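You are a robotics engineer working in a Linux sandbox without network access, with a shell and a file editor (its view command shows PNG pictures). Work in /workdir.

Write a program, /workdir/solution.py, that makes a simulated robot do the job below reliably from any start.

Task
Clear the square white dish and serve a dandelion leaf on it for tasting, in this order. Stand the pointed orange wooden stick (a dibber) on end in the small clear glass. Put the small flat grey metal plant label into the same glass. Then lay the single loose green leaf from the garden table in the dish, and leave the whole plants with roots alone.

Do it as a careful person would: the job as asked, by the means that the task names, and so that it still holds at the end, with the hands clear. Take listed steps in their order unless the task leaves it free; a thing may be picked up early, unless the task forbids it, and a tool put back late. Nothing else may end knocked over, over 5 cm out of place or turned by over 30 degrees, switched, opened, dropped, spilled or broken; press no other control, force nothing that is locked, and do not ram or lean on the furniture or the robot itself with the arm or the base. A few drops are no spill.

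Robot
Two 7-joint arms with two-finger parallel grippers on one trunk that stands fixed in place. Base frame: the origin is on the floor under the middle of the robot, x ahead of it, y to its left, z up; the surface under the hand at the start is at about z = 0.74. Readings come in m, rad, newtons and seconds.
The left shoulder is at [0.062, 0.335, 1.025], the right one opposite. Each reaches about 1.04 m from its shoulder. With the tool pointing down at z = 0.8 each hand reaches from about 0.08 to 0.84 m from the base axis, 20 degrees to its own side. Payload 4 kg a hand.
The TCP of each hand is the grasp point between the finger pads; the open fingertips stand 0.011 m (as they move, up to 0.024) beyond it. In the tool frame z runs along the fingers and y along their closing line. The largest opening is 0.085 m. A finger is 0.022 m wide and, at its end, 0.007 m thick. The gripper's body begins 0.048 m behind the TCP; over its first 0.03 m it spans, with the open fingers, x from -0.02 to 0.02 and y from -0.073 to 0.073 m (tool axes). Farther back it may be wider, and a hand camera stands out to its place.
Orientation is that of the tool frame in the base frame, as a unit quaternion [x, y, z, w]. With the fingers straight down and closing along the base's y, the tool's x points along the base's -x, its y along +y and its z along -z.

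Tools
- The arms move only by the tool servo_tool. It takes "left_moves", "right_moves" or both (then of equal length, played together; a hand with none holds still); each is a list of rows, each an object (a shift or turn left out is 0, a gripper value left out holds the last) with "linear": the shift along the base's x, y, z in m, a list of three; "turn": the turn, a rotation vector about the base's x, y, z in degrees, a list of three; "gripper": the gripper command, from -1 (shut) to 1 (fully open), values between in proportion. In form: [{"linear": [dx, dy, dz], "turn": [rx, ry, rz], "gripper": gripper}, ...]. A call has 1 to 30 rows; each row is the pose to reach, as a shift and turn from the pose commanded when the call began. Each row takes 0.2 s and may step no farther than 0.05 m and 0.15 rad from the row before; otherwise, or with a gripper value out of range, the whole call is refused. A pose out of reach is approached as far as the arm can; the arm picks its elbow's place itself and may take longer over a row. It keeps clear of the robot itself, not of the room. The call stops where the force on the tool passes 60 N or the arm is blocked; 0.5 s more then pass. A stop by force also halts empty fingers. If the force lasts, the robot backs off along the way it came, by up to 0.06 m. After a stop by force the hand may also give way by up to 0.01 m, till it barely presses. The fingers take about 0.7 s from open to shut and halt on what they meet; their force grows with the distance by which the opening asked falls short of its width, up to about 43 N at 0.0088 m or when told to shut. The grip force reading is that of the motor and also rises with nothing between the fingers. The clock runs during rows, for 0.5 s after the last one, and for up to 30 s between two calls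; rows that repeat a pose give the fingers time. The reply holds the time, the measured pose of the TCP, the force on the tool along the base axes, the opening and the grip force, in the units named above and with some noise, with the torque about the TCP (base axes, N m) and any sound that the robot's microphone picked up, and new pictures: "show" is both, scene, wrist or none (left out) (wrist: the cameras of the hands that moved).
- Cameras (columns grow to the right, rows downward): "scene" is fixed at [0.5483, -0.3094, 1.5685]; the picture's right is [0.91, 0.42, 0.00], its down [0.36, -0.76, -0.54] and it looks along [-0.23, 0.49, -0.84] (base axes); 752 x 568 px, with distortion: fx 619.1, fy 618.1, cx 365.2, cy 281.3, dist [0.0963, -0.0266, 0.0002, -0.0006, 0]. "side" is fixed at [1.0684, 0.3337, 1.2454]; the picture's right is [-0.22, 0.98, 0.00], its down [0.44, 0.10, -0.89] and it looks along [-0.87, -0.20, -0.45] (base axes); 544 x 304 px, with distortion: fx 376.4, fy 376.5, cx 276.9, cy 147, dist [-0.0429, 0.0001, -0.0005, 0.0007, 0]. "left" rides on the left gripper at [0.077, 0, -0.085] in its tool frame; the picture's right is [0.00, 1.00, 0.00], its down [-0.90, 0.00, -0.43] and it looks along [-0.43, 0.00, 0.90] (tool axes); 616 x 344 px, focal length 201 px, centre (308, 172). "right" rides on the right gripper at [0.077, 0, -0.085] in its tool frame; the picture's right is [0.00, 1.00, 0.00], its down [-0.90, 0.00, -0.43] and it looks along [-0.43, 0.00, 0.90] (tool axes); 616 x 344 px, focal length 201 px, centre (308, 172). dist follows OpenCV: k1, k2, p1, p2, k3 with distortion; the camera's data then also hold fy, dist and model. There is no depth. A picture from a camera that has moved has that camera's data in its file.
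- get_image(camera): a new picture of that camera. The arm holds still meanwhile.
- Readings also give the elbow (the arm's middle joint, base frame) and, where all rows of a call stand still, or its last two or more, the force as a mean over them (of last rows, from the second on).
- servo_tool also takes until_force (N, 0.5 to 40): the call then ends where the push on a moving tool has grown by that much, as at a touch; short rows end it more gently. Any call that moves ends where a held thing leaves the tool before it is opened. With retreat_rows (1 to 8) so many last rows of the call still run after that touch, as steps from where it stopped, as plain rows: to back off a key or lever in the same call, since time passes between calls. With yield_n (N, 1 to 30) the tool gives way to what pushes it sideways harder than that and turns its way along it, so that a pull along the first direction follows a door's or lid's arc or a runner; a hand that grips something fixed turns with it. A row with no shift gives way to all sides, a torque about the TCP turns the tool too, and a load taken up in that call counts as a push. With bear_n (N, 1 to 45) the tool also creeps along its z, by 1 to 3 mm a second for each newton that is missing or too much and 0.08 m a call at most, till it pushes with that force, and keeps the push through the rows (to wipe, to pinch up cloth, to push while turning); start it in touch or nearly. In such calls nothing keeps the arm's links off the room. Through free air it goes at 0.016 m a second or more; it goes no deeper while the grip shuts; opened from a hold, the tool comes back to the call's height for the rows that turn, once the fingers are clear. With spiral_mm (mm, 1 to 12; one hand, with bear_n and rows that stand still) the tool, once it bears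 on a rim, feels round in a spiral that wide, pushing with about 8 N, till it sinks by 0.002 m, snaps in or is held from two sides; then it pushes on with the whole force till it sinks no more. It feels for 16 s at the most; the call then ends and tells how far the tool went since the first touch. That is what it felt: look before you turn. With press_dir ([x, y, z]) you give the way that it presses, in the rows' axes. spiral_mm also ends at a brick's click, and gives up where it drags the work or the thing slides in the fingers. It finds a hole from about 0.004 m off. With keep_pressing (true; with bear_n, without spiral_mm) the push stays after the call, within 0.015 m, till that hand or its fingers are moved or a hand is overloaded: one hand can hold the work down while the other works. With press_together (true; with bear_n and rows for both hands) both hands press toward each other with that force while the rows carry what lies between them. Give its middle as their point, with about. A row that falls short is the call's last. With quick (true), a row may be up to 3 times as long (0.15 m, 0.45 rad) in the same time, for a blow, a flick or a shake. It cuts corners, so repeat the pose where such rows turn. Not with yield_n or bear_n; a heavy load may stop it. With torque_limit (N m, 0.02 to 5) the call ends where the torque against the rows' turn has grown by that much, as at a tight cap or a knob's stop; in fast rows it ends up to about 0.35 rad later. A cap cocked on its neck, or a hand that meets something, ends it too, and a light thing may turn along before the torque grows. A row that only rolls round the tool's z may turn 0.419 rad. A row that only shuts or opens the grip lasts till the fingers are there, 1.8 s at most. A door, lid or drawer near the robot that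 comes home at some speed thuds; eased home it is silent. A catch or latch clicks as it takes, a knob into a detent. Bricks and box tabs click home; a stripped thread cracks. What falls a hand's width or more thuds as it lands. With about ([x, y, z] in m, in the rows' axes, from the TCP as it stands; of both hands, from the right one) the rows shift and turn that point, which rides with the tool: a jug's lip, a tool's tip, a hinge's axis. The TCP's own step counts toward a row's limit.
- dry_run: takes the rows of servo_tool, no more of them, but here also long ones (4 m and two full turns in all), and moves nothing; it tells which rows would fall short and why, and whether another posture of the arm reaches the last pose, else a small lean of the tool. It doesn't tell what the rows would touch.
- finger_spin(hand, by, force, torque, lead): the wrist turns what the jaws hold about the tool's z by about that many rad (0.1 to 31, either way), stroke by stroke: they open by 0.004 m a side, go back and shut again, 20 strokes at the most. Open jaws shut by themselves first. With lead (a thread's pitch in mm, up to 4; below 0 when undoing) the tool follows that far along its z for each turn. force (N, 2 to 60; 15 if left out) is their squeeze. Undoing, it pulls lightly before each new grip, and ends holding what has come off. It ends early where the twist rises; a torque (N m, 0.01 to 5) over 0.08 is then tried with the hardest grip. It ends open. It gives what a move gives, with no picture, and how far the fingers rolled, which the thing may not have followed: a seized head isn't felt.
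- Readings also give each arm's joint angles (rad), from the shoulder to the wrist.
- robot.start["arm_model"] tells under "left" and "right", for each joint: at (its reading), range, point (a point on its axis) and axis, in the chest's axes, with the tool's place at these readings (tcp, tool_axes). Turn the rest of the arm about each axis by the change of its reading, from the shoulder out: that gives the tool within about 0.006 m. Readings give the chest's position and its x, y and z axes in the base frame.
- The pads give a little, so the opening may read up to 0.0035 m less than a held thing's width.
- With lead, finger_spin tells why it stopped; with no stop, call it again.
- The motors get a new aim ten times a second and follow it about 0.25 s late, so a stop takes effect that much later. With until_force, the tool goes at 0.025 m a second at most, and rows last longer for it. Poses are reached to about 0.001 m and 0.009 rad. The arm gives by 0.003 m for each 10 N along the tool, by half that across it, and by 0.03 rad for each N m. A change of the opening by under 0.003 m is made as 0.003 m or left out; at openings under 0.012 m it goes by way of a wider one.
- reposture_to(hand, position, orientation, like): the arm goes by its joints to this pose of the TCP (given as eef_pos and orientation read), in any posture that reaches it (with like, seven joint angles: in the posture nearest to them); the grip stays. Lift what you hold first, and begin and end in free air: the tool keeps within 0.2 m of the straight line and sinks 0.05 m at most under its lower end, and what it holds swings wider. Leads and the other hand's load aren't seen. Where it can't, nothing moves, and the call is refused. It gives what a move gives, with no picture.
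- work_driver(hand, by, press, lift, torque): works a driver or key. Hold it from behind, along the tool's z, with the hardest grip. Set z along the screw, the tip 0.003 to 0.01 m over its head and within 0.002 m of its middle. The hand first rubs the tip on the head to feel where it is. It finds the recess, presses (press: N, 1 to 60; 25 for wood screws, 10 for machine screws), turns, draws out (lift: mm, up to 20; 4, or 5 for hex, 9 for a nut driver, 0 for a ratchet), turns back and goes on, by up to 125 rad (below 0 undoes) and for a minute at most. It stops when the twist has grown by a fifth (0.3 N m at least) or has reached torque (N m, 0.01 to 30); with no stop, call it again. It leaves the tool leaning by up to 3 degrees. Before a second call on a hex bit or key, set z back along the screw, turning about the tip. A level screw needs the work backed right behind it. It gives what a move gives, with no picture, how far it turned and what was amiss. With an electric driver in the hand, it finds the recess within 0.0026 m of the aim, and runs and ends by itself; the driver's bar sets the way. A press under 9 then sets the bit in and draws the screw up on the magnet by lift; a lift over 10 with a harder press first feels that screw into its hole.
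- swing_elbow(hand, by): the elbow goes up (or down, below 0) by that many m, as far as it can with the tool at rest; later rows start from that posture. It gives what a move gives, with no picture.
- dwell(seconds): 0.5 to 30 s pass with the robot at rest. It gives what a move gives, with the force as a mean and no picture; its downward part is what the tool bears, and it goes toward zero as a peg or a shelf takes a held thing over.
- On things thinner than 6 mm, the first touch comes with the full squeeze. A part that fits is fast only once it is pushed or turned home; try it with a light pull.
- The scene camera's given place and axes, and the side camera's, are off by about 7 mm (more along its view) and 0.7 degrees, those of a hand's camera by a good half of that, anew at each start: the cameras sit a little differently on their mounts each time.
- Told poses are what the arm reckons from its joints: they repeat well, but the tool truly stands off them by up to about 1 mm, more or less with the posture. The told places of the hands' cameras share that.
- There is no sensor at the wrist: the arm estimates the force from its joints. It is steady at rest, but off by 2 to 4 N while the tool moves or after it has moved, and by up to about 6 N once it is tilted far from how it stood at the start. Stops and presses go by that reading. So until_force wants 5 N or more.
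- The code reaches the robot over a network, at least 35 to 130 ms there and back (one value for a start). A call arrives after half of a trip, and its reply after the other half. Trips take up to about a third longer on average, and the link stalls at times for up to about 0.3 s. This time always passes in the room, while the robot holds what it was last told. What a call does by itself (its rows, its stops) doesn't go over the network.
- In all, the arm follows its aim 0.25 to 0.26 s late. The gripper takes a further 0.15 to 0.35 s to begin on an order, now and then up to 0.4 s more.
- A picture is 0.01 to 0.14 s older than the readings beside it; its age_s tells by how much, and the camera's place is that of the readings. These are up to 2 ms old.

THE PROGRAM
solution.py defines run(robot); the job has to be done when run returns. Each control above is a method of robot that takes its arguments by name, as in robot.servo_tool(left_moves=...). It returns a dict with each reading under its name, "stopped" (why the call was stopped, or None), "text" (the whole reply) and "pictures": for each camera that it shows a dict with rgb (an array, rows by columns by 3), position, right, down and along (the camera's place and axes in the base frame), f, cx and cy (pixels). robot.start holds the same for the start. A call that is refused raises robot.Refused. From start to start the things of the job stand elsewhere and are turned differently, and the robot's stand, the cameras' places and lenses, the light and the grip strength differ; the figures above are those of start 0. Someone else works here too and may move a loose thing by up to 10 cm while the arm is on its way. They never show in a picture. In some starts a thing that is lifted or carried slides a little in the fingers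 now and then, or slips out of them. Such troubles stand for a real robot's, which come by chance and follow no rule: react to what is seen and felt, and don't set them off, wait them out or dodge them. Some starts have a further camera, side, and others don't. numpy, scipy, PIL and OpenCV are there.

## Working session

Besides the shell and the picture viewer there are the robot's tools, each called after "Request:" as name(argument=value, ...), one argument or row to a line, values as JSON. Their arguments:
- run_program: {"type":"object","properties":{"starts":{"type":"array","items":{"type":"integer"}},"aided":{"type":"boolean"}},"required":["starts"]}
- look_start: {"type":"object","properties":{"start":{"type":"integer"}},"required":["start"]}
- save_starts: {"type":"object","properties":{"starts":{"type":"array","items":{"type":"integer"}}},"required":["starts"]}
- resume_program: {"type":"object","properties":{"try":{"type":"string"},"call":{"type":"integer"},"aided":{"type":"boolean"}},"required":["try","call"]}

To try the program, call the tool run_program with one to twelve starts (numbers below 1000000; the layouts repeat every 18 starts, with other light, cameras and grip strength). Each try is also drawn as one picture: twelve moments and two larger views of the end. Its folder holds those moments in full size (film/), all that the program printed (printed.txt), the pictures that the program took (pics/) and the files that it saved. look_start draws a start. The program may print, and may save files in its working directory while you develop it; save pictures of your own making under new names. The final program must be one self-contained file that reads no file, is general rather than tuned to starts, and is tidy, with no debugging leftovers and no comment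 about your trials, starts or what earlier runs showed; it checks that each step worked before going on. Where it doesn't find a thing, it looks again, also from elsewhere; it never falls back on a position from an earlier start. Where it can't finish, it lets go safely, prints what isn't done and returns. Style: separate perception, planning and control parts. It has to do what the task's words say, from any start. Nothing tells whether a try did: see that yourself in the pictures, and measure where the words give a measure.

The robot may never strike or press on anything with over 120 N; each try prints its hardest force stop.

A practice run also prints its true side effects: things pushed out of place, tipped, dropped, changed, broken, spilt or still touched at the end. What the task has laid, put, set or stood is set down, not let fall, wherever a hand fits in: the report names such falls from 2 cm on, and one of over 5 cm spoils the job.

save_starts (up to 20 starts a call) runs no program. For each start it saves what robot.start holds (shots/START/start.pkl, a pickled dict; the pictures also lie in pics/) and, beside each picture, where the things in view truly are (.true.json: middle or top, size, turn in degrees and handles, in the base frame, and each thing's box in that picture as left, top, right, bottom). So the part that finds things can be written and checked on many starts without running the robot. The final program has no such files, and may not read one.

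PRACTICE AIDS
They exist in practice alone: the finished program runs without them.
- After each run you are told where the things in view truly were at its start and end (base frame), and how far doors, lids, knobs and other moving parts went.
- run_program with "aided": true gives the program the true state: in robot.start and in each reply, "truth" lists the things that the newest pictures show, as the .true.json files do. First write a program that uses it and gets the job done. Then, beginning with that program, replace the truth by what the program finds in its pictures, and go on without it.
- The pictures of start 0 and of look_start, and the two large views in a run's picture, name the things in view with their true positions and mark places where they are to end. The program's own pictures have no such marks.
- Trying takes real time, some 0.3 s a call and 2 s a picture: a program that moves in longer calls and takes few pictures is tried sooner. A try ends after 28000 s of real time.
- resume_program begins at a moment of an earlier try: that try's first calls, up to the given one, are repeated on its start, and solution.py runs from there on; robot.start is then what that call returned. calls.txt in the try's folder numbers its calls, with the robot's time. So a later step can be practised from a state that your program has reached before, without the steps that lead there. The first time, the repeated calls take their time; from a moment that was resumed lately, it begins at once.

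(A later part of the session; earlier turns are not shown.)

```bash
cd /workdir && cat src/c_plan.py src/d_control.py
```

```text
# ======================================================================================
# Planning
# ======================================================================================

HUB = np.array([0.42, 0.15, 0.0])   # the middle of the area that the hand works in
DIBBER_OPENING, LABEL_OPENING, LEAF_OPENING = 0.026, 0.015, 0.030


@functools.lru_cache(maxsize=None)
def hand_points(width, fingers_only=False):
    """Points on the hand's surface in the tool frame, densest on the fingers."""
    points = []
    for box in gripper_boxes(width) + WRIST_BOXES:
        finger = box[2][1] > 0
        if finger or not fingers_only:
            pitch = 0.005 if finger else 0.015
            axes = [np.linspace(low, high, math.ceil((high - low) / pitch) + 1) for low, high in box]
            lattice = np.stack(np.meshgrid(*axes, indexing="ij"), -1)
            skin = np.ones(lattice.shape[:3], bool)
            skin[1:-1, 1:-1, 1:-1] = False
            points.append(lattice[skin])
    return np.vstack(points)


def rod_points(rod, length):
    return rod.at(np.linspace(-0.5, 0.5, 21) * length)


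@dataclass
class World:
    """What is known of the table top."""
    table: float
    obstacles: list
    dish: Dish = None
    glass: Column = None
    standing: Rod = None   # the dibber, once it is in the glass

    def room(self, points):
        """The least distance of the points from the things that stand on the table."""
        gaps = [column.distance(points).min() for column in self.obstacles]
        if self.glass:
            gaps.append(self.glass.distance(points, hollow=True).min())
        if self.standing:
            along = np.clip((points - self.standing.centre) @ self.standing.axis, -0.058, 0.058)
            gaps.append((np.linalg.norm(points - self.standing.at(along), axis=-1) - dibber_radius(along)).min())
        return min(gaps, default=1.0)

    def headroom(self, points):
        """The least height of the points above dish and table."""
        return (points[..., 2] - (self.dish.surface(points) if self.dish else self.table)).min()

    def hand_room(self, poses, width):
        return min(self.room(pose.to_base(hand_points(width))) for pose in poses)


def awkwardness(pose):
    """A small cost for headings near the ends of the wrist's range."""
    return max(abs(pose.heading() - 180) - 120, 0) / 60


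def ranked(options):
    """The plans of (merit, plan) pairs, best first."""
    return [plan for _, plan in sorted(options, key=lambda option: -option[0])]


def routes(world, start, heading, goal, body):
    """Clear paths for the body (points in the tool frame): up, across and down, the lowest first."""
    for detour in (False, True):
        for lift in (0.0, 0.02, 0.04, 0.06, 0.09, 0.12, 0.16):
            z = max(start.pos[2], goal.pos[2]) + lift
            path = [Pose(at_height(start.pos, z), start.rot), Pose(at_height(goal.pos, z), goal.rot)]
            if detour:
                path.insert(1, Pose(at_height(HUB, z), tool(180)))
            swept = np.vstack([pose.to_base(body) for pose in interpolate(path, heading, 0.02, 10)])
            if world.room(swept) > 0.018 and swept[:, 2].min() > world.table + 0.035:
                yield path + [goal]


def viewpoints(world, point, heading, distance, slant, body):
    """Poses from which the camera sees the point, from about `heading` and `slant` off the vertical."""
    for further, swing in itertools.product((0, 0.04, 0.09), (0, -30, 30, -60, 60, -100, 100, 180)):
        for tilt in (slant - 15, slant + 3):
            lens = point - (distance + further) * direction(heading + swing, slant - 90)
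            pose = placing(tool(heading + swing, tilt), LENS, lens)
            if awkwardness(pose) < 0.6 and world.room(pose.to_base(body)) > 0.025:
                yield pose


def dibber_grasps(world, dibber):
    """Grasps of the shaft, with the camera on the handle's side, as deep as the ground allows."""
    options = []
    for offset, tilt, roll in itertools.product((0.006, 0.015, 0.024, 0.033, 0.038), (-25, -15, -5), range(-24, 25, 8)):
        rot = turn(dibber.axis, roll) @ tool(yaw_of(dibber.axis), tilt + 5 - elevation_of(dibber.axis))
        pose = placing(rot, [0, 0, FINGER_TIP - 0.008], dibber.at(offset))
        fingers = np.vstack([hand_points(DIBBER_OPENING, True), hand_points(0.015, True)])
        lacking = max(0.001 - world.headroom(pose.to_base(fingers)), 0.0)
        pose = pose.backed(lacking)
        room = world.hand_room([pose, pose.backed(0.03), pose.shifted(0.04 * UP)], DIBBER_OPENING)
        if lacking < 0.0055 and room > 0.002:
            cost = 0.1 * offset + 3e-4 * (tilt + 25) + 5e-5 * abs(roll) + 1.2 * lacking
            options.append((min(room, 0.012) - cost, pose))
    return ranked(options)


def dibber_stand(world, held, heading):
    """The pose that stands the held dibber on its handle in the glass, leaning away from the hand."""
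    axis = direction(heading, 74)
    rot = turn_onto(tool(heading, 50) @ held.axis, axis) @ tool(heading, 50)
    ball = world.glass.centre + (GLASS_FLOOR + 0.008) * UP + 0.003 * direction(heading)
    return placing(rot, held.at(0.008 - DIBBER_LENGTH / 2), ball)


def dibber_stand_headings(world, held, present):
    """Headings for that, preferring room for the hand, a lean away from the dish and little turning."""
    options = []
    for heading in range(15, 360, 15):
        pose = dibber_stand(world, held, heading)
        room = world.hand_room([pose, pose.backed(0.05)], 0.03)
        beside = World(world.table, world.obstacles).hand_room([pose, pose.backed(0.05)], 0.03)
        headroom = world.headroom(pose.to_base(hand_points(0.03)))
        if room > 0.001 and beside > 0.008 and headroom > 0.015:
            tip = pose.to_base(held.at(DIBBER_LENGTH / 2))
            away = min(flat_distance(tip, world.dish.centre), 0.26)
            options.append((min(beside, 0.03) + 0.4 * away - 1e-4 * abs(heading - present)
                            - 0.02 * awkwardness(pose), heading))
    return ranked(options)


def label_pinches(world, label):
    """Poses that set the fingers' low corners on the ground on both sides of one end of the flat label."""
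    options = []
    for rod, tilt, offset in itertools.product((label, label.reversed()), (-15, -11, -20), (0.020, 0.014, 0.008)):
        corner = at_height(rod.at(offset), label.centre[2] - 0.001)
        pose = placing(tool(yaw_of(rod.axis), tilt), LOW_CORNER, corner)
        room = world.hand_room([pose, pose.shifted(0.03 * UP)], LABEL_OPENING)
        if room > 0.002 and world.headroom(pose.to_base(hand_points(LABEL_OPENING, True))) > -0.0005:
            for perch in label_perches(world, rod)[:1]:
                cost = (2e-4 * abs(tilt + 15) + 0.3 * abs(offset - 0.02) + 0.01 * awkwardness(pose)
                        + 1e-4 * abs(wrap(yaw_of(perch.axis) - yaw_of(rod.axis))))
                options.append((min(room, 0.01) - cost, (pose, rod, perch)))
    return ranked(options)


def label_perches(world, label):
    """Places across the dish's rim where the label's held end overhangs and can be gripped deeply."""
    options = []
    for side, aside in itertools.product(range(4), (-0.025, -0.012, 0.0, 0.012, 0.025)):
        yaw = world.dish.yaw + 90 * side
        x, y, _ = world.dish.centre + 0.0465 * direction(yaw) + aside * direction(yaw + 90)
        perch = resting_label(x, y, yaw, world.dish)
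        room = world.hand_room([label_grasp(perch, -30, 0)], 0.02)
        if room > 0.004:
            cost = 0.1 * flat_distance(perch.centre, label.centre) + 2e-4 * abs(wrap(yaw - yaw_of(label.axis)))
            options.append((min(room, 0.015) - cost - 0.01 * awkwardness(label_grasp(perch, -30, 0)), perch))
    return ranked(options)


def label_grasp(label, tilt, roll, reach=0.023):
    rot = turn(label.axis, roll) @ tool(yaw_of(label.axis), tilt)
    return placing(rot, LOW_CORNER, label.at(reach) - 0.007 * UP)


def label_grasps(world, label):
    """Deep grasps of the label's raised end."""
    options = []
    for tilt, roll, reach in itertools.product((-30, -22, -14, -38), (0, -10, 10), (0.023, 0.025, 0.027)):
        pose = label_grasp(label, tilt, roll, reach)
        room = world.hand_room([pose, pose.backed(0.025)], 0.02)
        headroom = world.headroom(pose.to_base(hand_points(0.02, True)))
        if room > 0.002 and headroom > -0.001:
            cost = 2e-4 * abs(tilt + 30) + 3e-4 * abs(roll) + 0.5 * (reach - 0.023)
            options.append((min(room, 0.01) + 2 * min(headroom, 0.001) - cost, pose))
    return ranked(options)


def label_drops(world, held, present):
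    """Poses that put the held label's free end as low into the glass as the fingers and the dibber allow."""
    options = []
    floor = world.glass.centre + GLASS_FLOOR * UP
    lean = yaw_of(world.standing.at(-0.01) - floor)
    edges = np.vstack([rod_points(held, LABEL_LENGTH) + [0, side, 0] for side in (-0.005, 0.005)])
    near = np.vstack([hand_points(LABEL_OPENING, True), edges])
    for swing, rise, back in itertools.product(range(-90, 91, 15), (68, 76, 84), (0.009, 0.013, 0.017)):
        heading = lean + swing
        rot = turn_onto(tool(heading, 25) @ held.axis, direction(heading, rise)) @ tool(heading, 25)
        foot = floor - back * direction(lean + swing / 2)
        for height in np.arange(0.003, 0.032, 0.003):
            pose = placing(rot, held.at(-LABEL_LENGTH / 2), foot + height * UP)
            way = np.vstack([pose.shifted(lift * label_way(pose, held)).to_base(near) for lift in (0, 0.02, 0.04)])
            tight = world.room(way)
            if tight > 0.002:
                room = world.hand_room([pose, pose.shifted(0.05 * label_way(pose, held))], LABEL_OPENING)
                wide = World(world.table, world.obstacles).hand_room([pose], LABEL_OPENING)
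                if room > 0.002 and wide > 0.008:
                    merit = (3 * min(tight, 0.005) + 0.3 * min(wide, 0.02) - 0.6 * height
                             - 2e-5 * abs(pose.heading() - present) - 0.005 * awkwardness(pose))
                    options.append((merit, pose))
                if tight > 0.005:
                    break
    return ranked(options)


def label_way(pose, held):
    """The direction along which the label goes into the glass, reversed: up and away from the dibber."""
    return unit(UP - 0.1 * direction(yaw_of(pose.rot @ held.axis)))


def leaf_grasps(world, leaf):
    """Pinches of the stem from above, with the camera over the blade."""
    options = []
    for offset, swing in itertools.product((0.0, 0.012, 0.025, 0.045), (0, -15, 15, -30, 30)):
        grip = leaf.at(offset - LEAF_GRIP)
        pose = placing(tool(yaw_of(-leaf.axis) + swing), [0, 0, FINGER_TIP], grip)
        pose = pose.backed(-world.headroom(pose.to_base(hand_points(LEAF_OPENING, True))))
        room = world.hand_room([pose, pose.shifted(0.04 * UP)], LEAF_OPENING)
        uneven = pose.pos[2] - FINGER_TIP - world.dish.surface(grip)
        if room > 0.003 and uneven < 0.002:
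            options.append((min(room, 0.012) - 0.25 * offset - 2e-4 * abs(swing), pose))
    return ranked(options)


def leaf_lays(world, present):
    """Poses that bring the leaf down along a diagonal of the dish, leaning back to lift the drooping blade."""
    options = []
    for corner, tilt, back in itertools.product(range(4), (-22, -12, 0), (0.043, 0.035)):
        yaw = world.dish.yaw + 45 + 90 * corner
        grip = world.dish.centre + (DISH_FLOOR + 0.011) * UP + back * direction(yaw)
        pose = placing(tool(yaw, tilt), [0, 0, FINGER_TIP], grip)
        room = world.hand_room([pose, pose.shifted(0.04 * UP)], 0.02)
        if room > 0.004:
            cost = 3e-4 * (tilt + 22) - 0.3 * back + 3e-5 * abs(pose.heading() - present) + 0.01 * awkwardness(pose)
            options.append((min(room, 0.02) - cost, pose))
    return ranked(options)

# ======================================================================================
# Control
# ======================================================================================

class Hand:
    """One arm: moves it along poses and keeps its newest readings."""

    def __init__(self, robot, side):
        self.robot, self.side = robot, side
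        self.read(robot.start)

    def read(self, reply):
        self.reply = reply
        self.pose = Pose(np.array(reply[self.side + "_eef_pos"], float),
                         Rotation.from_quat(reply[self.side + "_orientation"]).as_matrix())
        self.width = reply[self.side + "_width"]
        self.squeeze = reply[self.side + "_grip_force"]
        self.heading = self.pose.heading(near=180 - math.degrees(reply[self.side + "_joint angles"][6]))

    def rows(self, poses):
        return [{"linear": (p.pos - self.pose.pos).tolist(),
                 "turn": Rotation.from_matrix(p.rot @ self.pose.rot.T).as_rotvec(degrees=True).tolist()}
                for p in poses]

    def servo(self, rows, **options):
        self.read(self.robot.servo_tool(**{self.side + "_moves": rows}, **options))
        return self.reply["stopped"]

    def reaches(self, path):
        rows = self.rows(interpolate([self.pose] + path, self.heading, 0.5, 45))
        return "fall short" not in self.robot.dry_run(**{self.side + "_moves": rows})["text"]

    def move(self, path, step=0.04, turn_step=7.5, width=None, **options):
        """Follow the path; returns why the hand was stopped, or None."""
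        poses = interpolate([self.pose] + path, self.heading, step, turn_step)
        poses.append(poses[-1])
        for first in range(0, len(poses), 22):
            rows = self.rows(poses[first:first + 22])
            if width is not None:
                rows[0]["gripper"] = 2 * width / FULL_OPENING - 1
            stopped = self.servo(rows, **options)
            if stopped:
                return stopped
        return None

    def grip(self, width, rows=4):
        return self.servo([{"gripper": min(2 * width / FULL_OPENING - 1, 1.0)}] * rows)

    def feel(self, pose, step=0.003):
        """Go slowly toward the pose; True if the hand touched something on the way."""
        return bool(self.move([pose], step=step, until_force=5))

    def press(self, depth):
        self.servo([{"linear": [0.0, 0.0, -depth]}] * 2)

    def picture(self):
        self.servo([{}], show="wrist")
        return self.reply["pictures"][self.side]

    def swing_aside(self, shoulder, goal):
        """Swing the arm about its shoulder, which leaves the wrist as it is."""
        sweep = yaw_of(goal - shoulder) - yaw_of(self.pose.pos - shoulder)
        start = self.pose
        poses = [Pose(start.pos + t * (goal - start.pos), turn(UP, t * sweep) @ start.rot)
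                 for t in np.linspace(0, 1, 21)[1:]]
        self.servo(self.rows(poses))
```

```bash
cd /workdir && cat src/e_job.py src/z_dev.py
```

```text
# ======================================================================================
# The job
# ======================================================================================

RIGHT_SHOULDER, RIGHT_REST = np.array([0.062, -0.335, 1.025]), np.array([0.27, -0.58, 1.08])
SURVEY = [(75, -10, (0.45, -0.17, 1.06)), (130, -15, (0.42, 0.00, 1.02)), (180, 15, (0.55, 0.12, 1.09)),
          (180, -8, (0.43, 0.25, 1.05)), (230, -20, (0.53, 0.42, 1.07)), (285, -10, (0.52, 0.28, 1.03))]
SWEEP = [(x, y) for x, ys in ((0.38, (-0.25, -0.05, 0.15, 0.35)), (0.56, (0.4, 0.2, 0.0, -0.2))) for y in ys]
ATTEMPTS = 6


class Setback(Exception):
    """A step did not work out; the job looks again and goes on from what it sees."""


@dataclass
class Load:
    """What the hand carries."""
    points: np.ndarray   # in the tool frame
    source: Pose         # where it was taken
    least_width: float   # the fingers are empty when they read less


class Job:
    def __init__(self, robot):
        self.robot = robot
        self.hand = Hand(robot, "left")
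        self.calibration = Calibration(np.zeros(3), np.zeros(3), 0.74, np.ones(3))
        self.world = World(self.calibration.table, [])
        self.load = None
        self.last_view = None
        self.seen = {}   # where each thing was last seen

    # ---- Getting about ----

    def body(self, width=None):
        points = hand_points(round(max(width or 0, self.hand.width), 3))
        return np.vstack([points, self.load.points]) if self.load else points

    def travel(self, goal, width=None, then=()):
        """Take a clear route to the pose, if the arm can also go on through `then`; tells whether it did."""
        hand = self.hand
        for path in itertools.islice(routes(self.world, hand.pose, hand.heading, goal, self.body(width)), 0, 4, 3):
            if hand.reaches(path + list(then)):
                self.carry_out(path, width=width)
                return True
        return False

    def carry_out(self, path, **options):
        stopped = self.hand.move(path, **options)
        if stopped:
            raise Setback("a move was cut short: " + stopped)

    def approach(self, plans, poses, what, width=None):
        """Travel to the first of poses(plan) for the best plan whose poses are all in reach."""
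        for plan in itertools.islice(plans, 25):
            first, *rest = poses(plan)
            if self.travel(first, width, rest):
                return plan
        raise Setback("there is no clear way to " + what)

    def release(self, width):
        self.load = None
        self.hand.grip(width)

    def let_go(self):
        """Put back what the hand may still hold, and rise clear."""
        hand, load = self.hand, self.load
        if load and hand.width > load.least_width:
            with contextlib.suppress(Setback):
                self.travel(load.source.shifted(0.03 * UP))
                hand.feel(Pose(at_height(hand.pose.pos, load.source.pos[2]), hand.pose.rot))
        self.release(hand.width + 0.008)
        hand.move([hand.pose.shifted(0.04 * UP)], step=0.015)

    # ---- Looking ----

    def view(self):
        picture = self.hand.picture()
        self.last_view = View(picture, self.hand.pose, self.hand.width, self.calibration)
        return self.last_view

    def look_at(self, point, heading=None, distance=0.21, slant=5.0):
        heading = self.hand.heading if heading is None else heading
        width = None if self.load else FULL_OPENING
        if self.load:
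            point = point + 0.06 * direction(heading + 90)   # to see past it
        self.approach(viewpoints(self.world, point, heading, distance, slant, self.body(width)),
                      lambda pose: [pose], "a viewpoint", width)
        return self.view()

    def search(self, name, find, places=(), heading=None, distance=0.22):
        """Look for a thing where it was, at other likely places, then all over; find(view, grid) tells it."""
        last = self.seen.get(name)
        likely = ([last.centre] if last else []) + list(places)
        for index, place in enumerate(likely + SWEEP):
            point = at_height(place, self.world.table)
            with contextlib.suppress(Setback):
                view = self.look_at(point, heading, distance if index < len(likely) else 0.28)
                found = find(view, Grid(point[:2], 0.2, 0.0015))
                if found and flat_distance(found.centre, point) > 0.05:
                    view = self.look_at(at_height(found.centre, self.world.table), heading, distance)
                    found = find(view, Grid(found.centre[:2], 0.14, 0.0015))
                if found:
                    self.seen[name] = found
                    return found
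        raise Setback(f"the {name} is nowhere to be seen")

    def look_again(self, name, find, rod, stations, tolerance):
        """One more look from close by, before the fingers go down on a thing."""
        now = find(self.view(), Grid(rod.centre[:2], 0.2, 0.0015))
        self.seen[name] = now or rod
        if now and name == "label" and now.axis @ rod.axis < 0:
            now = now.reversed()
        if not now or np.linalg.norm(now.at(stations) - rod.at(stations), axis=-1).max() > tolerance:
            raise Setback(f"the {name} is no longer where it was")
        return now

    def survey(self):
        """Look over the table, calibrate the camera on it, and find the things."""
        hand, world = self.hand, self.world
        views = [View(self.robot.start["pictures"]["left"], hand.pose, hand.width, self.calibration)]
        for heading, tilt, lens in SURVEY if hand.heading < 180 else SURVEY[::-1]:
            if self.travel(placing(tool(heading, tilt), LENS, lens), FULL_OPENING):
                views.append(self.view())
        self.calibration = calibrate(views, self.calibration)
        world.table = self.calibration.table
        world.obstacles = find_obstacles(views)
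        world.dish = self.seen["dish"] = find_dish(views) or self.locate_dish()
        self.seen["dibber"] = find_lying_dibber(views, WORK_AREA, world.dish)
        self.seen["leaf"] = find_leaf(views, WORK_AREA, world.table + 0.002)
        places = glass_candidates(views, Grid((0.5, 0.15), (0.3, 0.45), 0.0015), world.obstacles, 3)
        self.locate_glass([centre for centre, _ in places], 180)

    # ---- Dish and glass ----

    def locate_dish(self):
        self.world.dish = self.search("dish", lambda view, grid: find_dish([view], grid))
        return self.world.dish

    def track_dish(self, view):
        dish = find_dish([view], Grid(self.world.dish.centre[:2], 0.2, 0.002))
        if dish:
            self.world.dish = self.seen["dish"] = dish
        return dish

    def glass_in(self, view, grid):
        """The glass as the view shows it; a fainter rim will do where it is expected."""
        (centre, score), = glass_candidates([view], grid, self.world.obstacles, 1)
        expected = self.world.glass and flat_distance(centre, self.world.glass.centre) < 0.008
        return Column(centre, GLASS_RADIUS, GLASS_RIM) if score > (0.38 if expected else 0.56) else None

    def locate_glass(self, places=(), heading=None, distance=0.22):
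        """Find the glass from above; tells whether it is where it was."""
        world, before = self.world, self.world.glass
        world.glass = self.search("glass", self.glass_in, places, heading, distance)
        if world.standing:
            world.standing.centre += world.glass.centre - before.centre
        return before and flat_distance(before.centre, world.glass.centre) < 0.004

    def hover_over_glass(self, held, go, follow, length):
        """Bring a held thing over the glass, afresh if the thing has slid or the glass has moved."""
        checked_from_above = False
        for _ in range(5):
            plan = go(held)
            before, held = held, follow(held)
            glass = self.glass_in(self.last_view, Grid(self.world.glass.centre[:2], 0.14, 0.001))
            if not checked_from_above and not (glass and flat_distance(glass.centre, self.world.glass.centre) < 0.004):
                checked_from_above = self.locate_glass(distance=0.27)
            elif np.linalg.norm(held.at(-length / 2) - before.at(-length / 2)) < 0.12 * length:
                return plan, before, held
        raise Setback("the hand does not come to rest over the glass")

    def inspect_glass(self):
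        """Look at the glass from above and from a side, and note how the dibber stands in it."""
        self.locate_glass(distance=0.28)
        world = self.world
        views = [self.last_view, self.look_at(world.glass.centre + 0.04 * UP, self.side_heading(), 0.25, 25)]
        world.standing = find_standing_dibber(views, world.glass)
        return views

    def side_heading(self):
        return self.hand.heading + (70 if self.hand.heading < 180 else -70)

    # ---- The dibber ----

    def find_dibber(self, view, grid):
        self.track_dish(view)
        return find_lying_dibber([view], grid, self.world.dish)

    def pick_dibber(self):
        hand, world = self.hand, self.world
        last = self.seen.get("dibber")
        dibber = self.search("dibber", self.find_dibber, [world.dish.centre, world.glass.centre],
                             last and yaw_of(last.axis) % 360)
        grasp = self.approach(dibber_grasps(world, dibber), lambda pose: [pose.backed(0.05), pose], "the dibber",
                              DIBBER_OPENING)
        now = self.look_again("dibber", self.find_dibber, dibber, [-0.05, 0.05], 0.006)
        grasp = grasp.shifted(now.at(0.02) - dibber.at(0.02))
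        self.carry_out([grasp.backed(0.015)], step=0.02)
        hand.feel(grasp)
        hand.grip(0.0)
        if not 0.008 < hand.width < 0.021:
            raise Setback("the fingers missed the dibber")
        held = centred(now.into(hand.pose))
        self.load = Load(rod_points(held, DIBBER_LENGTH), hand.pose, 0.005)
        self.follow_dibber(held)
        self.carry_out([hand.pose.shifted(0.05 * UP)], step=0.015)
        return held

    def follow_dibber(self, held):
        held = find_held_dibber(self.view(), held) and held
        if not held or self.hand.width < self.load.least_width:
            raise Setback("the dibber is not in the fingers as it was")
        self.load.points = rod_points(held, DIBBER_LENGTH)
        return held

    def stand_dibber(self):
        hand, world = self.hand, self.world

        def go(held):
            def poses(heading):
                pose = dibber_stand(world, held, heading)
                return [pose.shifted(0.075 * UP), pose, pose.backed(0.05)]
            return self.approach(dibber_stand_headings(world, held, hand.heading), poses, "the glass")

        heading, _, held = self.hover_over_glass(self.pick_dibber(), go, self.follow_dibber, DIBBER_LENGTH)
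        for lift in (0.058, 0.022):
            self.carry_out([dibber_stand(world, held, heading).shifted(lift * UP)], step=0.012)
            held = self.follow_dibber(held)
        stand = dibber_stand(world, held, heading)
        self.carry_out([stand.shifted(0.008 * UP)], step=0.008)
        hand.feel(stand.shifted(-0.006 * UP), step=0.0015)
        world.standing = held.out_of(hand.pose)
        self.release(0.03)
        self.carry_out([hand.pose.backed(0.05)], step=0.015)

    def dibber_stands(self):
        self.inspect_glass()
        return bool(self.world.standing)

    # ---- The label ----

    def find_label(self, view, grid):
        self.track_dish(view)
        return find_lying_label([view], grid, self.world.dish, self.world.obstacles + [self.world.glass])

    def pinch_label(self, pinch):
        """Set the fingers on the ground and close them on the label's edges, but no further."""
        hand = self.hand
        for _ in range(4):
            self.carry_out([pinch.shifted(0.004 * UP)], step=0.015)
            hand.feel(pinch.shifted(-0.004 * UP), step=0.001)
            hand.press(0.001)
            hand.grip(0.0084)
            if 8 < hand.squeeze < 26:
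                return
            hand.grip(LABEL_OPENING)
        raise Setback("the fingers do not catch the label's edges")

    def perch_label(self, label):
        """Pinch the flat label by its edges and lay it across the dish's rim."""
        hand, world = self.hand, self.world
        pinch, label, perch = self.approach(
            label_pinches(world, label), lambda plan: [plan[0].shifted(0.04 * UP), plan[0]], "the label", LABEL_OPENING)
        now = self.look_again("label", self.find_label, label, [-0.025, 0.025], 0.005)
        self.pinch_label(carried(pinch, label, now))
        self.load = Load(rod_points(now.into(hand.pose), LABEL_LENGTH), hand.pose, 0.009)
        over = carried(hand.pose, now, Rod(at_height(perch.centre, world.table + DISH_RIM + 0.005), perch.axis))
        self.carry_out([hand.pose.shifted(0.004 * UP), Pose(at_height(hand.pose.pos, over.pos[2]), hand.pose.rot)],
                       step=0.008)
        if world.dish.outside(now.centre) > 0 or abs(over.heading() - hand.heading) > 30:
            self.approach([over], lambda pose: [pose.shifted(0.02 * UP), pose], "the dish's rim")
        self.carry_out([over], step=0.012)
        self.seen["label"] = perch
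        self.release(0.02)
        self.carry_out([hand.pose.shifted(0.04 * UP)], step=0.015)
        return self.find_label(self.view(), Grid(perch.centre[:2], 0.14, 0.0015))

    def pick_label(self):
        hand, world = self.hand, self.world
        label = self.search("label", self.find_label, [world.dish.centre, world.glass.centre], 170)
        if abs(elevation_of(label.axis)) < 8:
            label = self.perch_label(label)
        if not label or abs(elevation_of(label.axis)) < 8:
            raise Setback("the label does not lie across the rim")
        label = label if label.axis[2] > 0 else label.reversed()
        grasp = self.approach(label_grasps(world, label), lambda pose: [pose.backed(0.04), pose],
                              "the label's raised end", 0.02)
        now = self.look_again("label", self.find_label, label, [-0.025, 0.025], 0.005)
        grasp = grasp.shifted(now.at(LABEL_GRIP) - label.at(LABEL_GRIP))
        self.carry_out([grasp.backed(0.015)], step=0.015)
        hand.feel(grasp)
        hand.grip(0.0075)
        held = centred(now.into(hand.pose))
        self.load = Load(rod_points(held, LABEL_LENGTH), hand.pose, 0.0088)
        self.follow_label(held)
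        self.carry_out([hand.pose.shifted(0.04 * UP)], step=0.012)
        return self.follow_label(held)

    def follow_label(self, held):
        find_held_label(self.view(), held)
        if self.hand.width < self.load.least_width:
            raise Setback("the label is not in the fingers")
        self.load.points = rod_points(held, LABEL_LENGTH)
        return held

    def put_label(self):
        hand, world = self.hand, self.world

        def go(held):
            return self.approach(label_drops(world, held, hand.heading),
                                 lambda pose: [pose.shifted(0.055 * label_way(pose, held)), pose], "the glass")

        drop, planned, held = self.hover_over_glass(self.pick_label(), go, self.follow_label, LABEL_LENGTH)
        way = label_way(drop, planned)
        self.carry_out([drop.shifted(0.02 * way)], step=0.012)
        self.follow_label(held)
        hand.feel(drop, step=0.002)
        self.seen["label"] = None
        self.release(LABEL_OPENING)
        self.carry_out([hand.pose.shifted(0.06 * way)], step=0.012)

    def label_is_in(self):
        return max(label_in_glass(view, self.world.glass) for view in self.inspect_glass()) > 0.12

    # ---- The leaf ----

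    def find_leaf(self, view, grid):
        return find_leaf([view], grid, self.world.table + 0.002)

    def pick_leaf(self):
        hand, world = self.hand, self.world
        leaf = self.search("leaf", self.find_leaf, [world.dish.centre], 150, 0.25)
        grasp = self.approach(leaf_grasps(world, leaf), lambda pose: [pose.shifted(0.06 * UP), pose], "the leaf",
                              LEAF_OPENING)
        self.view()
        self.carry_out([grasp.shifted(0.005 * UP)], step=0.015)
        hand.feel(grasp.shifted(-0.005 * UP), step=0.001)
        hand.press(0.001)
        hand.grip(0.0)
        self.load = Load(np.linspace([0, 0, FINGER_TIP], [0.1, 0, 0.07], 12), hand.pose, 0.0011)
        self.carry_out([hand.pose.shifted(0.07 * UP)], step=0.012)
        self.follow_leaf()

    def follow_leaf(self):
        if not leaf_in_fingers(self.view()):
            self.load = None
            raise Setback("the leaf is not in the fingers")

    def lay_leaf(self):
        hand, world = self.hand, self.world
        self.pick_leaf()
        for _ in range(4):
            lay = self.approach(leaf_lays(world, hand.heading), lambda pose: [pose.shifted(0.07 * UP), pose], "the dish")
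            self.follow_leaf()
            planned = world.dish
            dish = self.track_dish(self.last_view) or self.locate_dish()
            if flat_distance(dish.centre, planned.centre) < 0.005 and flat_distance(hand.pose.pos, lay.pos) < 0.005:
                break
        else:
            raise Setback("the hand does not come to rest over the dish")
        self.carry_out([lay.shifted(0.012 * UP)], step=0.012)
        hand.feel(lay)
        self.seen["leaf"] = None
        self.release(0.02)
        self.carry_out([hand.pose.shifted(0.06 * UP)], step=0.012)

    def leaf_is_in(self):
        dish = self.locate_dish()
        return leaf_in_dish(self.last_view, dish)

    # ---- The whole ----

    def attempt(self, action):
        """Run an action; after a setback, let go safely and return None."""
        try:
            return action()
        except (Setback, self.robot.Refused) as setback:
            print(setback)
            self.let_go()
            return None

    def accomplish(self, step, check):
        for _ in range(ATTEMPTS):
            self.attempt(step)
            if self.attempt(check):
                return True
        return False

    def run(self):
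        steps = [("stand the dibber in the glass", self.stand_dibber, self.dibber_stands),
                 ("put the label into the glass", self.put_label, self.label_is_in),
                 ("lay the leaf in the dish", self.lay_leaf, self.leaf_is_in)]
        Hand(self.robot, "right").swing_aside(RIGHT_SHOULDER, RIGHT_REST)
        done = 0
        if self.accomplish(self.survey, lambda: self.world.glass):
            while done < len(steps) and self.accomplish(*steps[done][1:]):
                done += 1
        self.hand.move([Pose(at_height(self.hand.pose.pos, self.world.table + 0.25), self.hand.pose.rot)])
        print("Not done: " + "; ".join(name for name, _, _ in steps[done:]) if steps[done:] else "The job is done.")


def run(robot):
    Job(robot).run()


# ---------------- development harness ----------------
import pickle, builtins, time as _time, traceback
_LOG=[];_T={};_OUT=[];_NOW=[0.0,0]
def say(*a):
    _OUT.append('[%5.1f c%d] '%tuple(_NOW)+' '.join(map(str,a)))
def print(*a):
    say('!!',*a);builtins.print('[%.0f]'%_NOW[0],*[str(x)[:90] for x in a])
def _f(v,k=1000,n=1): return '('+','.join(('%.'+str(n)+'f')%(x*k) for x in v)+')'
class _Spy:
    def __init__(s,robot): s._r=robot;s.start=robot.start;s._note('start',{},robot.start)
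    def _note(s,name,k,r):
        _LOG.append((name,k,r))
        if name!='start':_NOW[1]+=1
        _NOW[0]=r.get('time',_NOW[0])
        if r.get('pictures'):
            _T.clear()
            for t in r.get('truth') or []:
                if 'top' not in t:_T[t['name']]=t
        if name=='servo_tool' and 'left_moves' in k and ('until_force' in k or r['stopped'] or 'linear' not in k['left_moves'][0] and 'show' not in k):
            say('   servo',_f(r['left_eef_pos']),'w',r['left_width'],'gf',r['left_grip_force'],'F',r['left_contact_force'],(r['stopped'] or '')[:70])
        if name=='dry_run' and 'short' in r['text']: say('   dry',r['text'][:100])
    def __getattr__(s,name):
        if name=='Refused':return s._r.Refused
        def call(**k):
            r=getattr(s._r,name)(**k);s._note(name,k,r);return r
        return call
def _rod(r): return r and _f(r.centre)+' yaw %.1f el %.1f'%(yaw_of(r.axis),elevation_of(r.axis))
def _tr(n):
    t=_T.get(n)
    return '| T '+_f(t['centre'],n=0)+' %s %s %s'%(t.get('yaw',''),t.get('tilt',''),t.get('top_z','')) if t else ''
def _dev(n,v,h,s):
    t=_T.get(n)
    if not t:return ''
    ax=h.out_of(v.pose).axis
    a=max((sg*direction(t['yaw'],e*t['tilt']) for sg in(1,-1) for e in(1,-1)),key=lambda a:a@ax)
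    T=Rod(np.array(t['centre']),a).into(v.pose);e=T.at(s)-h.at(s)
    return 'true end %s mid %s ang %.0f'%(_f(e),_f(T.centre-h.centre),math.degrees(math.acos(min(1,a@ax))))+(' SLID' if np.linalg.norm(e)>0.005 else '')
def _watch(name,show):
    f=globals()[name]
    def g(*a,**k):
        t=_time.process_time();r=f(*a,**k);say(name,'%.1fs'%(_time.process_time()-t),show(r,*a));return r
    globals()[name]=g
_fo=fit_outline;_C=[0]
def fit_outline(*a,**k):
    r=_fo(*a,**k);_C[0]=round(float(r[1]),2);return r
DN,LN,FN,GN,SN='wooden dibber','zinc plant label','dandelion leaf','small glass','square dish'
_watch('find_lying_dibber',lambda r,*a:f'{_rod(r)} c{_C[0]} {_tr(DN)}')
_watch('find_standing_dibber',lambda r,*a:f'{_rod(r)} c{_C[0]} {_tr(DN)}')
_watch('find_held_dibber',lambda r,v,h:f'c{_C[0]} fit {r and _f(r.at(-0.06)-h.at(-0.06))} '+_dev(DN,v,h,-0.06))
_watch('find_held_label',lambda r,v,h:f'c{_C[0]} fit {r and _f(r.at(-0.029)-h.at(-0.029))} '+_dev(LN,v,h,-0.029))
_watch('find_lying_label',lambda r,*a:f'{_rod(r)} c{_C[0]} {_tr(LN)}')
_watch('find_leaf',lambda r,*a:f'{_rod(r)} {_tr(FN)}')
_watch('find_dish',lambda r,*a:f'{r and _f(r.centre)} {r and round(r.yaw%90,1)} c{_C[0]} {_tr(SN)}')
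_watch('find_obstacles',lambda r,*a:[_f(c.centre[:2],n=0) for c in r])
_watch('glass_candidates',lambda r,*a:f'{[(_f(c[:2]),round(s,2)) for c,s in r]} {_tr(GN)}')
for _n in ('label_in_glass','leaf_in_fingers','leaf_in_dish'): _watch(_n,lambda r,*a:f'{round(float(r),2)} {_tr(LN)}')
_watch('calibrate',lambda r,*a:f'{_f(r.shift)} {_f(r.twist,57.3,2)} {r.table:.4f}')
for _n in ('dibber_grasps','dibber_stand_headings','label_pinches','label_grasps','label_drops','leaf_grasps','leaf_lays'):
    _watch(_n,lambda r,*a:len(r))
def _pose(p): return _f(p.pos)+' h%.0f z%s'%(p.heading(),_f(p.rot[:,2],1,2))
_ff=Job.approach
def _ff2(s,plans,approach,what,width=None):
    r=_ff(s,plans,approach,what,width);a=approach(r);p=a[min(1,len(a)-1)]
    say('chose',what,_pose(p),'room %.1f'%(1000*s.world.hand_room([p],round(width or s.hand.width,3))));return r
Job.approach=_ff2
_run=run
def run(robot):
    try: _run(_Spy(robot))
    except Exception:
        say(traceback.format_exc());raise
    finally:
        open('out.txt','w').write('\n'.join(_OUT)+'\n');pickle.dump(_LOG,open('log.pkl','wb'))
```

```bash
cd /workdir && cat dl.py hv.py gl.py ed.py o.sh mont.py lm.py; ls runs; ls runs/$(ls runs | tail -1)
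```

```text
"""dev helpers"""
import glob,pickle,time,sys
src=''.join(open(f).read() for f in sorted(glob.glob('/workdir/src/[abc]*.py')))
exec(compile(src,'main','exec'))
np.set_printoptions(precision=4,suppress=True,linewidth=160)
def cal0(): return Calibration(np.zeros(3),np.zeros(3),0.74,np.ones(3))
def mkview(r,cal):
    v=View(r['pictures']['left'],Pose(np.array(r['left_eef_pos']),Rotation.from_quat(r['left_orientation']).as_matrix()),r['left_width'],cal)
    v.tag=r.get('tag');v.truth=r.get('truth',[]);v.r=r;return v
def survey(d):
    L=pickle.load(open(d+'/log.pkl','rb'));T={}
    for r in L:
        for t in r.get('truth',[]):
            if 'top' not in t:T[t['name']]=t
    return [mkview(r,cal0()) for r in L],T
DIRS=sorted(glob.glob('/workdir/runs/01[45]_*'),key=lambda d:int(d.split('start')[1]))
def bgr(a): return np.clip(a,0,255).astype(np.uint8)[:,:,::-1].copy() if a.ndim==3 else cv2.cvtColor(np.clip(a,0,255).astype(np.uint8),cv2.COLOR_GRAY2BGR)
def tile(ims,cols,out):
    h=max(m.shape[0] for m in ims);w=max(m.shape[1] for m in ims)
    ims=[cv2.copyMakeBorder(m,0,h-m.shape[0],0,w-m.shape[1],0) for m in ims]
    while len(ims)%cols: ims.append(ims[0]*0)
    cv2.imwrite(out,np.vstack([np.hstack(ims[i:i+cols]) for i in range(0,len(ims),cols)]))
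def calsurvey(d):
    V,T=survey(d);c=Calibration(*pickle.load(open('/workdir/cal.pkl','rb'))[d])
    for v in V:v.calibrate(c)
    return V,T,c
def runviews(d):
    L=pickle.load(open(d+'/log.pkl','rb'));V=[]
    for i,(n,k,r) in enumerate(L):
        if r.get('pictures') and 'left' in r['pictures']:
            v=mkview(r,cal0());v.call=i;V.append(v)
    return V,L
def tru(v,name):
    for t in v.truth:
        if t['name']==name and 'top' not in t:return t
from dl import *
import re,copy
def loadcal(d):
    """calibration as printed in out.txt; gains from the survey views"""
    V,L=runviews(d)
    m=re.search(r'calibrate \S+ \((.*?)\) \((.*?)\) (\S+)',open(d+'/out.txt').read())
    sh=np.array(eval(m[1]))/1000;tw=np.array(eval(m[2]))/57.3;grid=Grid((0.55,0.12),(0.25,0.40),0.004)
    cols=np.concatenate([a[b] for a,b in (v.sample(v.raw,grid.at(0.74)) for v in V[:7])])
    c=Calibration(sh,tw,float(m[3]),WOOD/np.median(cols,0))
    for v in V:v.calibrate(c)
    return V,L,c
def calls(d,key):
    return [int(m) for m in re.findall(r'c(\d+)\] '+key,open(d+'/out.txt').read())]
def tdib(v):
    t=tru(v,'wooden dibber');return t and Rod(np.array(t['centre']),direction(t['yaw'],t['tilt']))
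from hv import *
import os
def glassviews(dirs):
    out=[]
    for d in dirs:
        V,L,c=loadcal(d);txt=open(d+'/out.txt').read()
        for m in re.finditer(r"c(\d+)\] glass_candidates \S+ \[\('\((.*?)\)'[^\n]*\n(?:[^\n]*(?:chose|dry)[^\n]*\n)*[^\n]*c(\d+)\] find_standing_dibber \S+ (\S+)",txt):
            if m[4]=='None':continue
            vs=[v for v in V if v.call in(int(m[1]),int(m[3]))]
            g=Column(np.r_[np.array(eval(m[2]))/1000,c.table],GLASS_RADIUS,GLASS_RIM)
            t=[tru(v,'zinc plant label') for v in vs];t=[x for x in t if x]
            out.append((os.path.basename(d),vs,g,bool(t) and flat_distance(t[0]['centre'],g.centre)<0.026))
    return out
if __name__=='__main__':
    G=glassviews(sorted(glob.glob('runs/02[23]*')));pickle.dump([(n,[(v.call) for v in vs],g.centre,p) for n,vs,g,p in G],open('gl.pkl','wb'))
    ims=[]
    for n,vs,g,p in sorted(G,key=lambda x:-x[3])[:14]:
        for v in vs:
            u,w=v.project(g.centre+0.035*UP).astype(int)
            a=cv2.resize(bgr(v.rgb*1.25)[w-42:w+42,u-42:u+42],None,fx=2.3,fy=2.3,interpolation=cv2.INTER_CUBIC)
            cv2.putText(a,'%s %d %.2f'%(n[-2:],p,label_in_glass(v,g)),(3,14),0,0.5,(0,0,255),1);ims.append(a)
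    tile(ims,8,'m.png')
import glob
def rep(old,new,count=1):
    hits=[f for f in glob.glob('/workdir/src/[a-ez]*.py') if old in open(f).read()]
    assert len(hits)==1,(hits,old[:70])
    s=open(hits[0]).read();assert count==0 or s.count(old)==count,(s.count(old),old[:70])
    open(hits[0],'w').write(s.replace(old,new))
def between(a,b,new):
    hits=[f for f in glob.glob('/workdir/src/[a-e]*.py') if a in open(f).read()]
    assert len(hits)==1,(hits,a)
    s=open(hits[0]).read();i=s.index(a);j=s.index(b,i+1) if b else len(s)
    open(hits[0],'w').write(s[:i]+new+s[j:])
# compact log: o.sh run [from_time] [to_time]
awk -F'[][ ]+' -v a=${2:-0} -v b=${3:-9999} '($2+0>=a && $2+0<=b) || $0 !~ /^\[/' /workdir/runs/$1/out.txt | grep -v "find_dish\|chose a viewpoint" | sed 's/stopped in row \([0-9]*\) (left hand): the force on the tool changed.*/TOUCH/; s/ [0-9.]*s / /' | cut -c1-170
import sys,cv2,glob,numpy as np,os
# usage: mont.py out cols scale files...
out,cols,sc=sys.argv[1],int(sys.argv[2]),float(sys.argv[3]);fs=sys.argv[4:]
ims=[]
for f in fs:
    m=cv2.imread(f);m=cv2.resize(m,None,fx=sc,fy=sc,interpolation=cv2.INTER_CUBIC if sc>1 else cv2.INTER_AREA)
    cv2.putText(m,os.path.basename(f)[:-4],(5,18),0,0.6,(0,0,255),2);ims.append(m)
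h=max(m.shape[0] for m in ims);w=max(m.shape[1] for m in ims)
ims=[cv2.copyMakeBorder(m,0,h-m.shape[0],0,w-m.shape[1],0) for m in ims]
while len(ims)%cols: ims.append(ims[0]*0)
cv2.imwrite(out,np.vstack([np.hstack(ims[i:i+cols]) for i in range(0,len(ims),cols)]))
import cv2,glob,sys
from dl import tile
P=sys.argv[1]+'/pics/'
ims=[cv2.resize(cv2.imread(f)[0:260,200:420],None,fx=1.3,fy=1.3,interpolation=cv2.INTER_CUBIC) for f in sorted(glob.glob(P+'*left.png'))[int(sys.argv[2]):]]
tile(ims,5,'m.png')
002_start0
003_start12
004_start12
005_start12
006_start12
007_start12
008_start12
009_start12
010_start12
011_start12
012_start12
013_start12
014_start18
014_start25
014_start27
015_start20
015_start21
015_start22
015_start28
015_start31
015_start32
015_start33
015_start34
016_start30
017_start30
018_start30
019_start30
020_start30
021_start36
021_start39
021_start41
021_start47
022_start36
022_start39
023_start37
023_start38
023_start40
023_start41
023_start43
023_start45
023_start47
023_start50
024_start43
calls.txt
film
film.png
log.pkl
out.txt
pics
printed.txt
solution.py
```

View /workdir/start0/pics/000_scene.png

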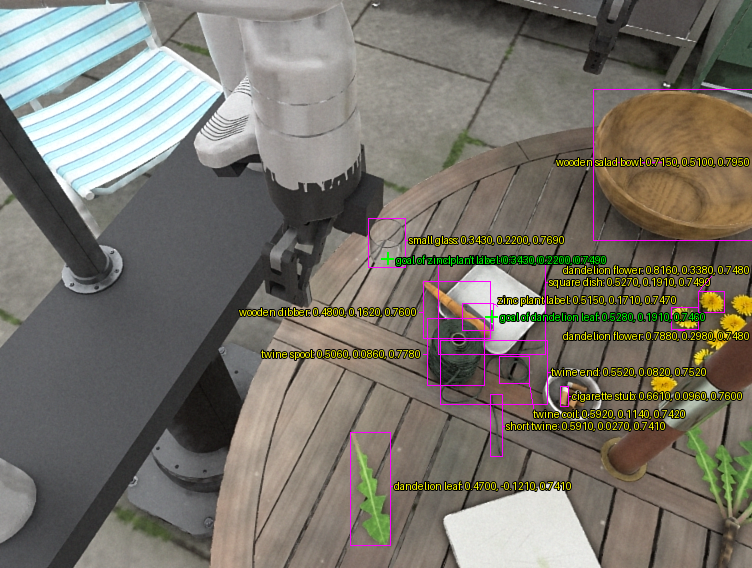

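```bash
cd /workdir && sh o.sh 023_start47 | head -90; ls runs/023_start47/pics | wc -l
```

```text
[ 29.7 c19] calibrate (8.6,-5.1,-0.1) (0.29,0.38,-0.25) 0.7409
[ 29.7 c19] find_obstacles ['(507,36)', '(714,456)', '(750,9)', '(669,54)']
[ 29.7 c19] find_lying_dibber (481.0,111.6,760.6) yaw 161.0 el 6.0 c0.4 | T (480,113,760) 161.0 5 
[ 29.7 c19] find_leaf (475.5,-173.1,742.9) yaw -51.4 el 0.0 | T (470,-171,741)   0.744
[ 29.7 c19] glass_candidates [('(341.0,40.5)', 0.68), ('(222.5,157.5)', 0.25), ('(399.5,-237.0)', 0.24)] 
[ 47.0 c22] glass_candidates [('(341.0,39.0)', 0.68)] | T (340,40,769) -42.0 0 
[ 50.3 c25] find_lying_dibber (480.9,111.3,760.6) yaw 161.4 el 6.0 c0.44 | T (480,113,760) 161.0 5 
[ 50.3 c25] dibber_grasps 50
[ 54.7 c27] chose the dibber (443.1,124.0,778.4) h161 z(0.42,-0.14,-0.90) room 38.4
[ 55.5 c28] find_lying_dibber (480.3,111.1,760.6) yaw 161.5 el 6.0 c0.47 | T (480,113,760) 161.0 5 
[ 59.8 c30]    servo (442.5,123.8,778.3) w 0.0255 gf 0.0 F [0.4, -0.5, -0.1] 
[ 61.8 c31]    servo (442.5,123.8,778.4) w 0.0136 gf 40.5 F [0.2, -0.7, -0.2] 
[ 62.6 c32] find_held_dibber c0.47 fit (0.5,0.0,-14.4) true end (0.0,-0.7,-0.5) mid (-0.5,0.1,0.4) ang 1
[ 64.5 c33] dibber_stand_headings 23
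[ 68.8 c35] chose the glass (324.2,39.0,854.9) h180 z(-0.67,0.00,-0.74) room 30.1
[ 69.6 c36] find_held_dibber c0.54 fit (0.2,0.0,-19.2) true end (0.3,-1.3,-0.3) mid (-0.7,0.0,1.3) ang 2
[ 69.6 c36] glass_candidates [('(340.0,39.0)', 0.72)] | T (340,40,769) -42.0 0 
[ 72.1 c38] find_held_dibber c0.56 fit (0.3,0.0,-17.3) true end (-0.0,-0.8,1.5) mid (-0.4,0.3,2.2) ang 1
[ 74.9 c40] find_held_dibber c0.56 fit (1.6,0.0,-9.5) true end (0.3,-1.3,1.0) mid (-0.2,-0.2,1.8) ang 1
[ 78.7 c42]    servo (324.0,39.3,855.9) w 0.0136 gf 40.7 F [0.5, 0.7, 0.3] TOUCH
[ 80.5 c43]    servo (324.1,39.3,856.0) w 0.0304 gf 0.1 F [0.5, 0.6, 0.0] 
[ 85.7 c47] glass_candidates [('(341.0,39.0)', 0.62)] | T (340,40,769) -42.0 0 
[ 90.4 c50] find_standing_dibber (319.9,37.1,810.3) yaw -177.0 el 70.7 c0.5 | T (320,39,811) -177.0 71 
[ 96.2 c53] find_lying_label (514.3,119.6,747.6) yaw 157.5 el 0.0 c0.75 | T (514,121,747) -22.0 1 
[ 96.2 c53] label_pinches 6
[100.0 c55] chose the label (497.8,126.5,772.9) h157 z(0.32,-0.13,-0.94) room 13.8
[100.9 c56] find_lying_label (514.2,119.6,747.6) yaw 157.9 el 0.0 c0.7 | T (514,121,747) -22.0 1 
[104.9 c58]    servo (497.5,126.0,772.8) w 0.0147 gf 0.1 F [-0.7, -0.7, 0.9] TOUCH
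[107.8 c60]    servo (497.7,125.9,772.7) w 0.0101 gf 5.3 F [0.0, -0.5, 3.9] 
[110.0 c61]    servo (497.8,126.3,772.7) w 0.015 gf 0.2 F [0.3, -0.4, 4.3] 
[112.8 c63]    servo (497.6,126.5,772.8) w 0.015 gf 0.0 F [0.0, -0.5, 1.7] TOUCH
[115.6 c65]    servo (497.9,126.0,772.7) w 0.0095 gf 22.5 F [-1.0, -0.5, 2.3] 
[120.6 c68]    servo (459.1,136.5,787.8) w 0.0203 gf 0.0 F [-0.8, -0.1, -0.4] 
[122.8 c70] find_lying_label (473.8,131.3,755.0) yaw 165.8 el 14.6 c0.51 | T (474,133,754) -14.0 14 
[122.8 c70] label_grasps 28
[125.0 c72] chose the label's raised end (449.8,137.3,780.1) h166 z(0.48,-0.12,-0.87) room 47.3
[125.8 c73] find_lying_label (473.3,131.3,755.0) yaw 166.1 el 14.8 c0.48 | T (474,133,754) -14.0 14 
[129.4 c75]    servo (448.9,137.4,779.6) w 0.0203 gf 0.1 F [-0.2, -1.1, 1.2] 
[131.4 c76]    servo (449.1,136.9,780.1) w 0.0101 gf 23.3 F [-0.5, -0.3, 0.2] 
[132.2 c77] find_held_label c0.4 fit (13.9,0.0,-33.3) true end (0.5,-1.1,0.9) mid (0.2,-0.2,1.3) ang 2
[134.8 c79] find_held_label c0.65 fit (4.3,0.0,-8.6) true end (0.0,-1.9,1.7) mid (-0.2,-0.9,2.1) ang 2
[134.8 c79] label_drops 325
[139.6 c81] chose the glass (352.3,40.1,826.7) h186 z(-0.39,-0.04,-0.92) room 5.5
[140.4 c82] find_held_label c0.51 fit (7.3,0.0,-6.6) true end (0.5,-1.2,1.8) mid (0.1,-0.3,2.3) ang 2
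[140.4 c82] glass_candidates [('(340.0,39.0)', 0.56)] | T (340,40,769) -42.0 0 
[142.9 c84] find_held_label c0.55 fit (12.4,0.0,-20.6) true end (0.1,-1.2,1.9) mid (-0.2,-0.5,2.2) ang 2
[145.9 c85]    servo (351.8,40.2,827.3) w 0.0101 gf 23.9 F [0.0, -0.1, -0.2] 
[147.5 c86]    servo (351.8,40.1,827.2) w 0.015 gf 0.1 F [0.9, 0.4, 0.1] 
[152.5 c90] glass_candidates [('(341.0,39.0)', 0.6)] | T (340,40,769) -42.0 0 
[157.2 c93] find_standing_dibber (319.6,37.9,810.7) yaw -175.1 el 72.1 c0.47 | T (320,39,811) -177.0 71 
[157.2 c93] label_in_glass 0.55 | T (343,33,772) 23.0 73 
[157.2 c93] label_in_glass 0.52 | T (343,33,772) 23.0 73 
[161.9 c96] find_leaf (475.3,-174.5,742.9) yaw -50.6 el 0.0 | T (470,-171,741)   0.744
[161.9 c96] leaf_grasps 20
[165.3 c98] chose the leaf (447.4,-140.5,764.9) h129 z(-0.00,0.00,-1.00) room 87.4
[170.4 c101]    servo (447.2,-140.5,764.4) w 0.0297 gf 0.1 F [-1.3, 0.7, 0.6] TOUCH
[173.4 c103]    servo (448.0,-140.8,765.7) w 0.001 gf 40.9 F [-0.1, -0.4, 4.4] 
[176.3 c105] leaf_in_fingers 1.0 | T (343,33,772) 23.0 73 
[176.3 c105] leaf_lays 12
[179.9 c107] chose the dish (502.5,186.1,779.8) h117 z(0.17,-0.33,-0.93) room 86.3
[180.7 c108] leaf_in_fingers 1.0 | T (343,33,772) 23.0 73 
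[184.6 c110]    servo (503.3,185.7,779.6) w 0.001 gf 40.9 F [0.6, -1.0, 0.1] 
[186.8 c111]    servo (503.1,185.7,779.5) w 0.0199 gf 0.0 F [0.6, -1.0, 0.2] 
[191.2 c115] leaf_in_dish 1.0 | T (343,33,772) 23.0 73 
[193.1 c116] !! The job is done.
68
```

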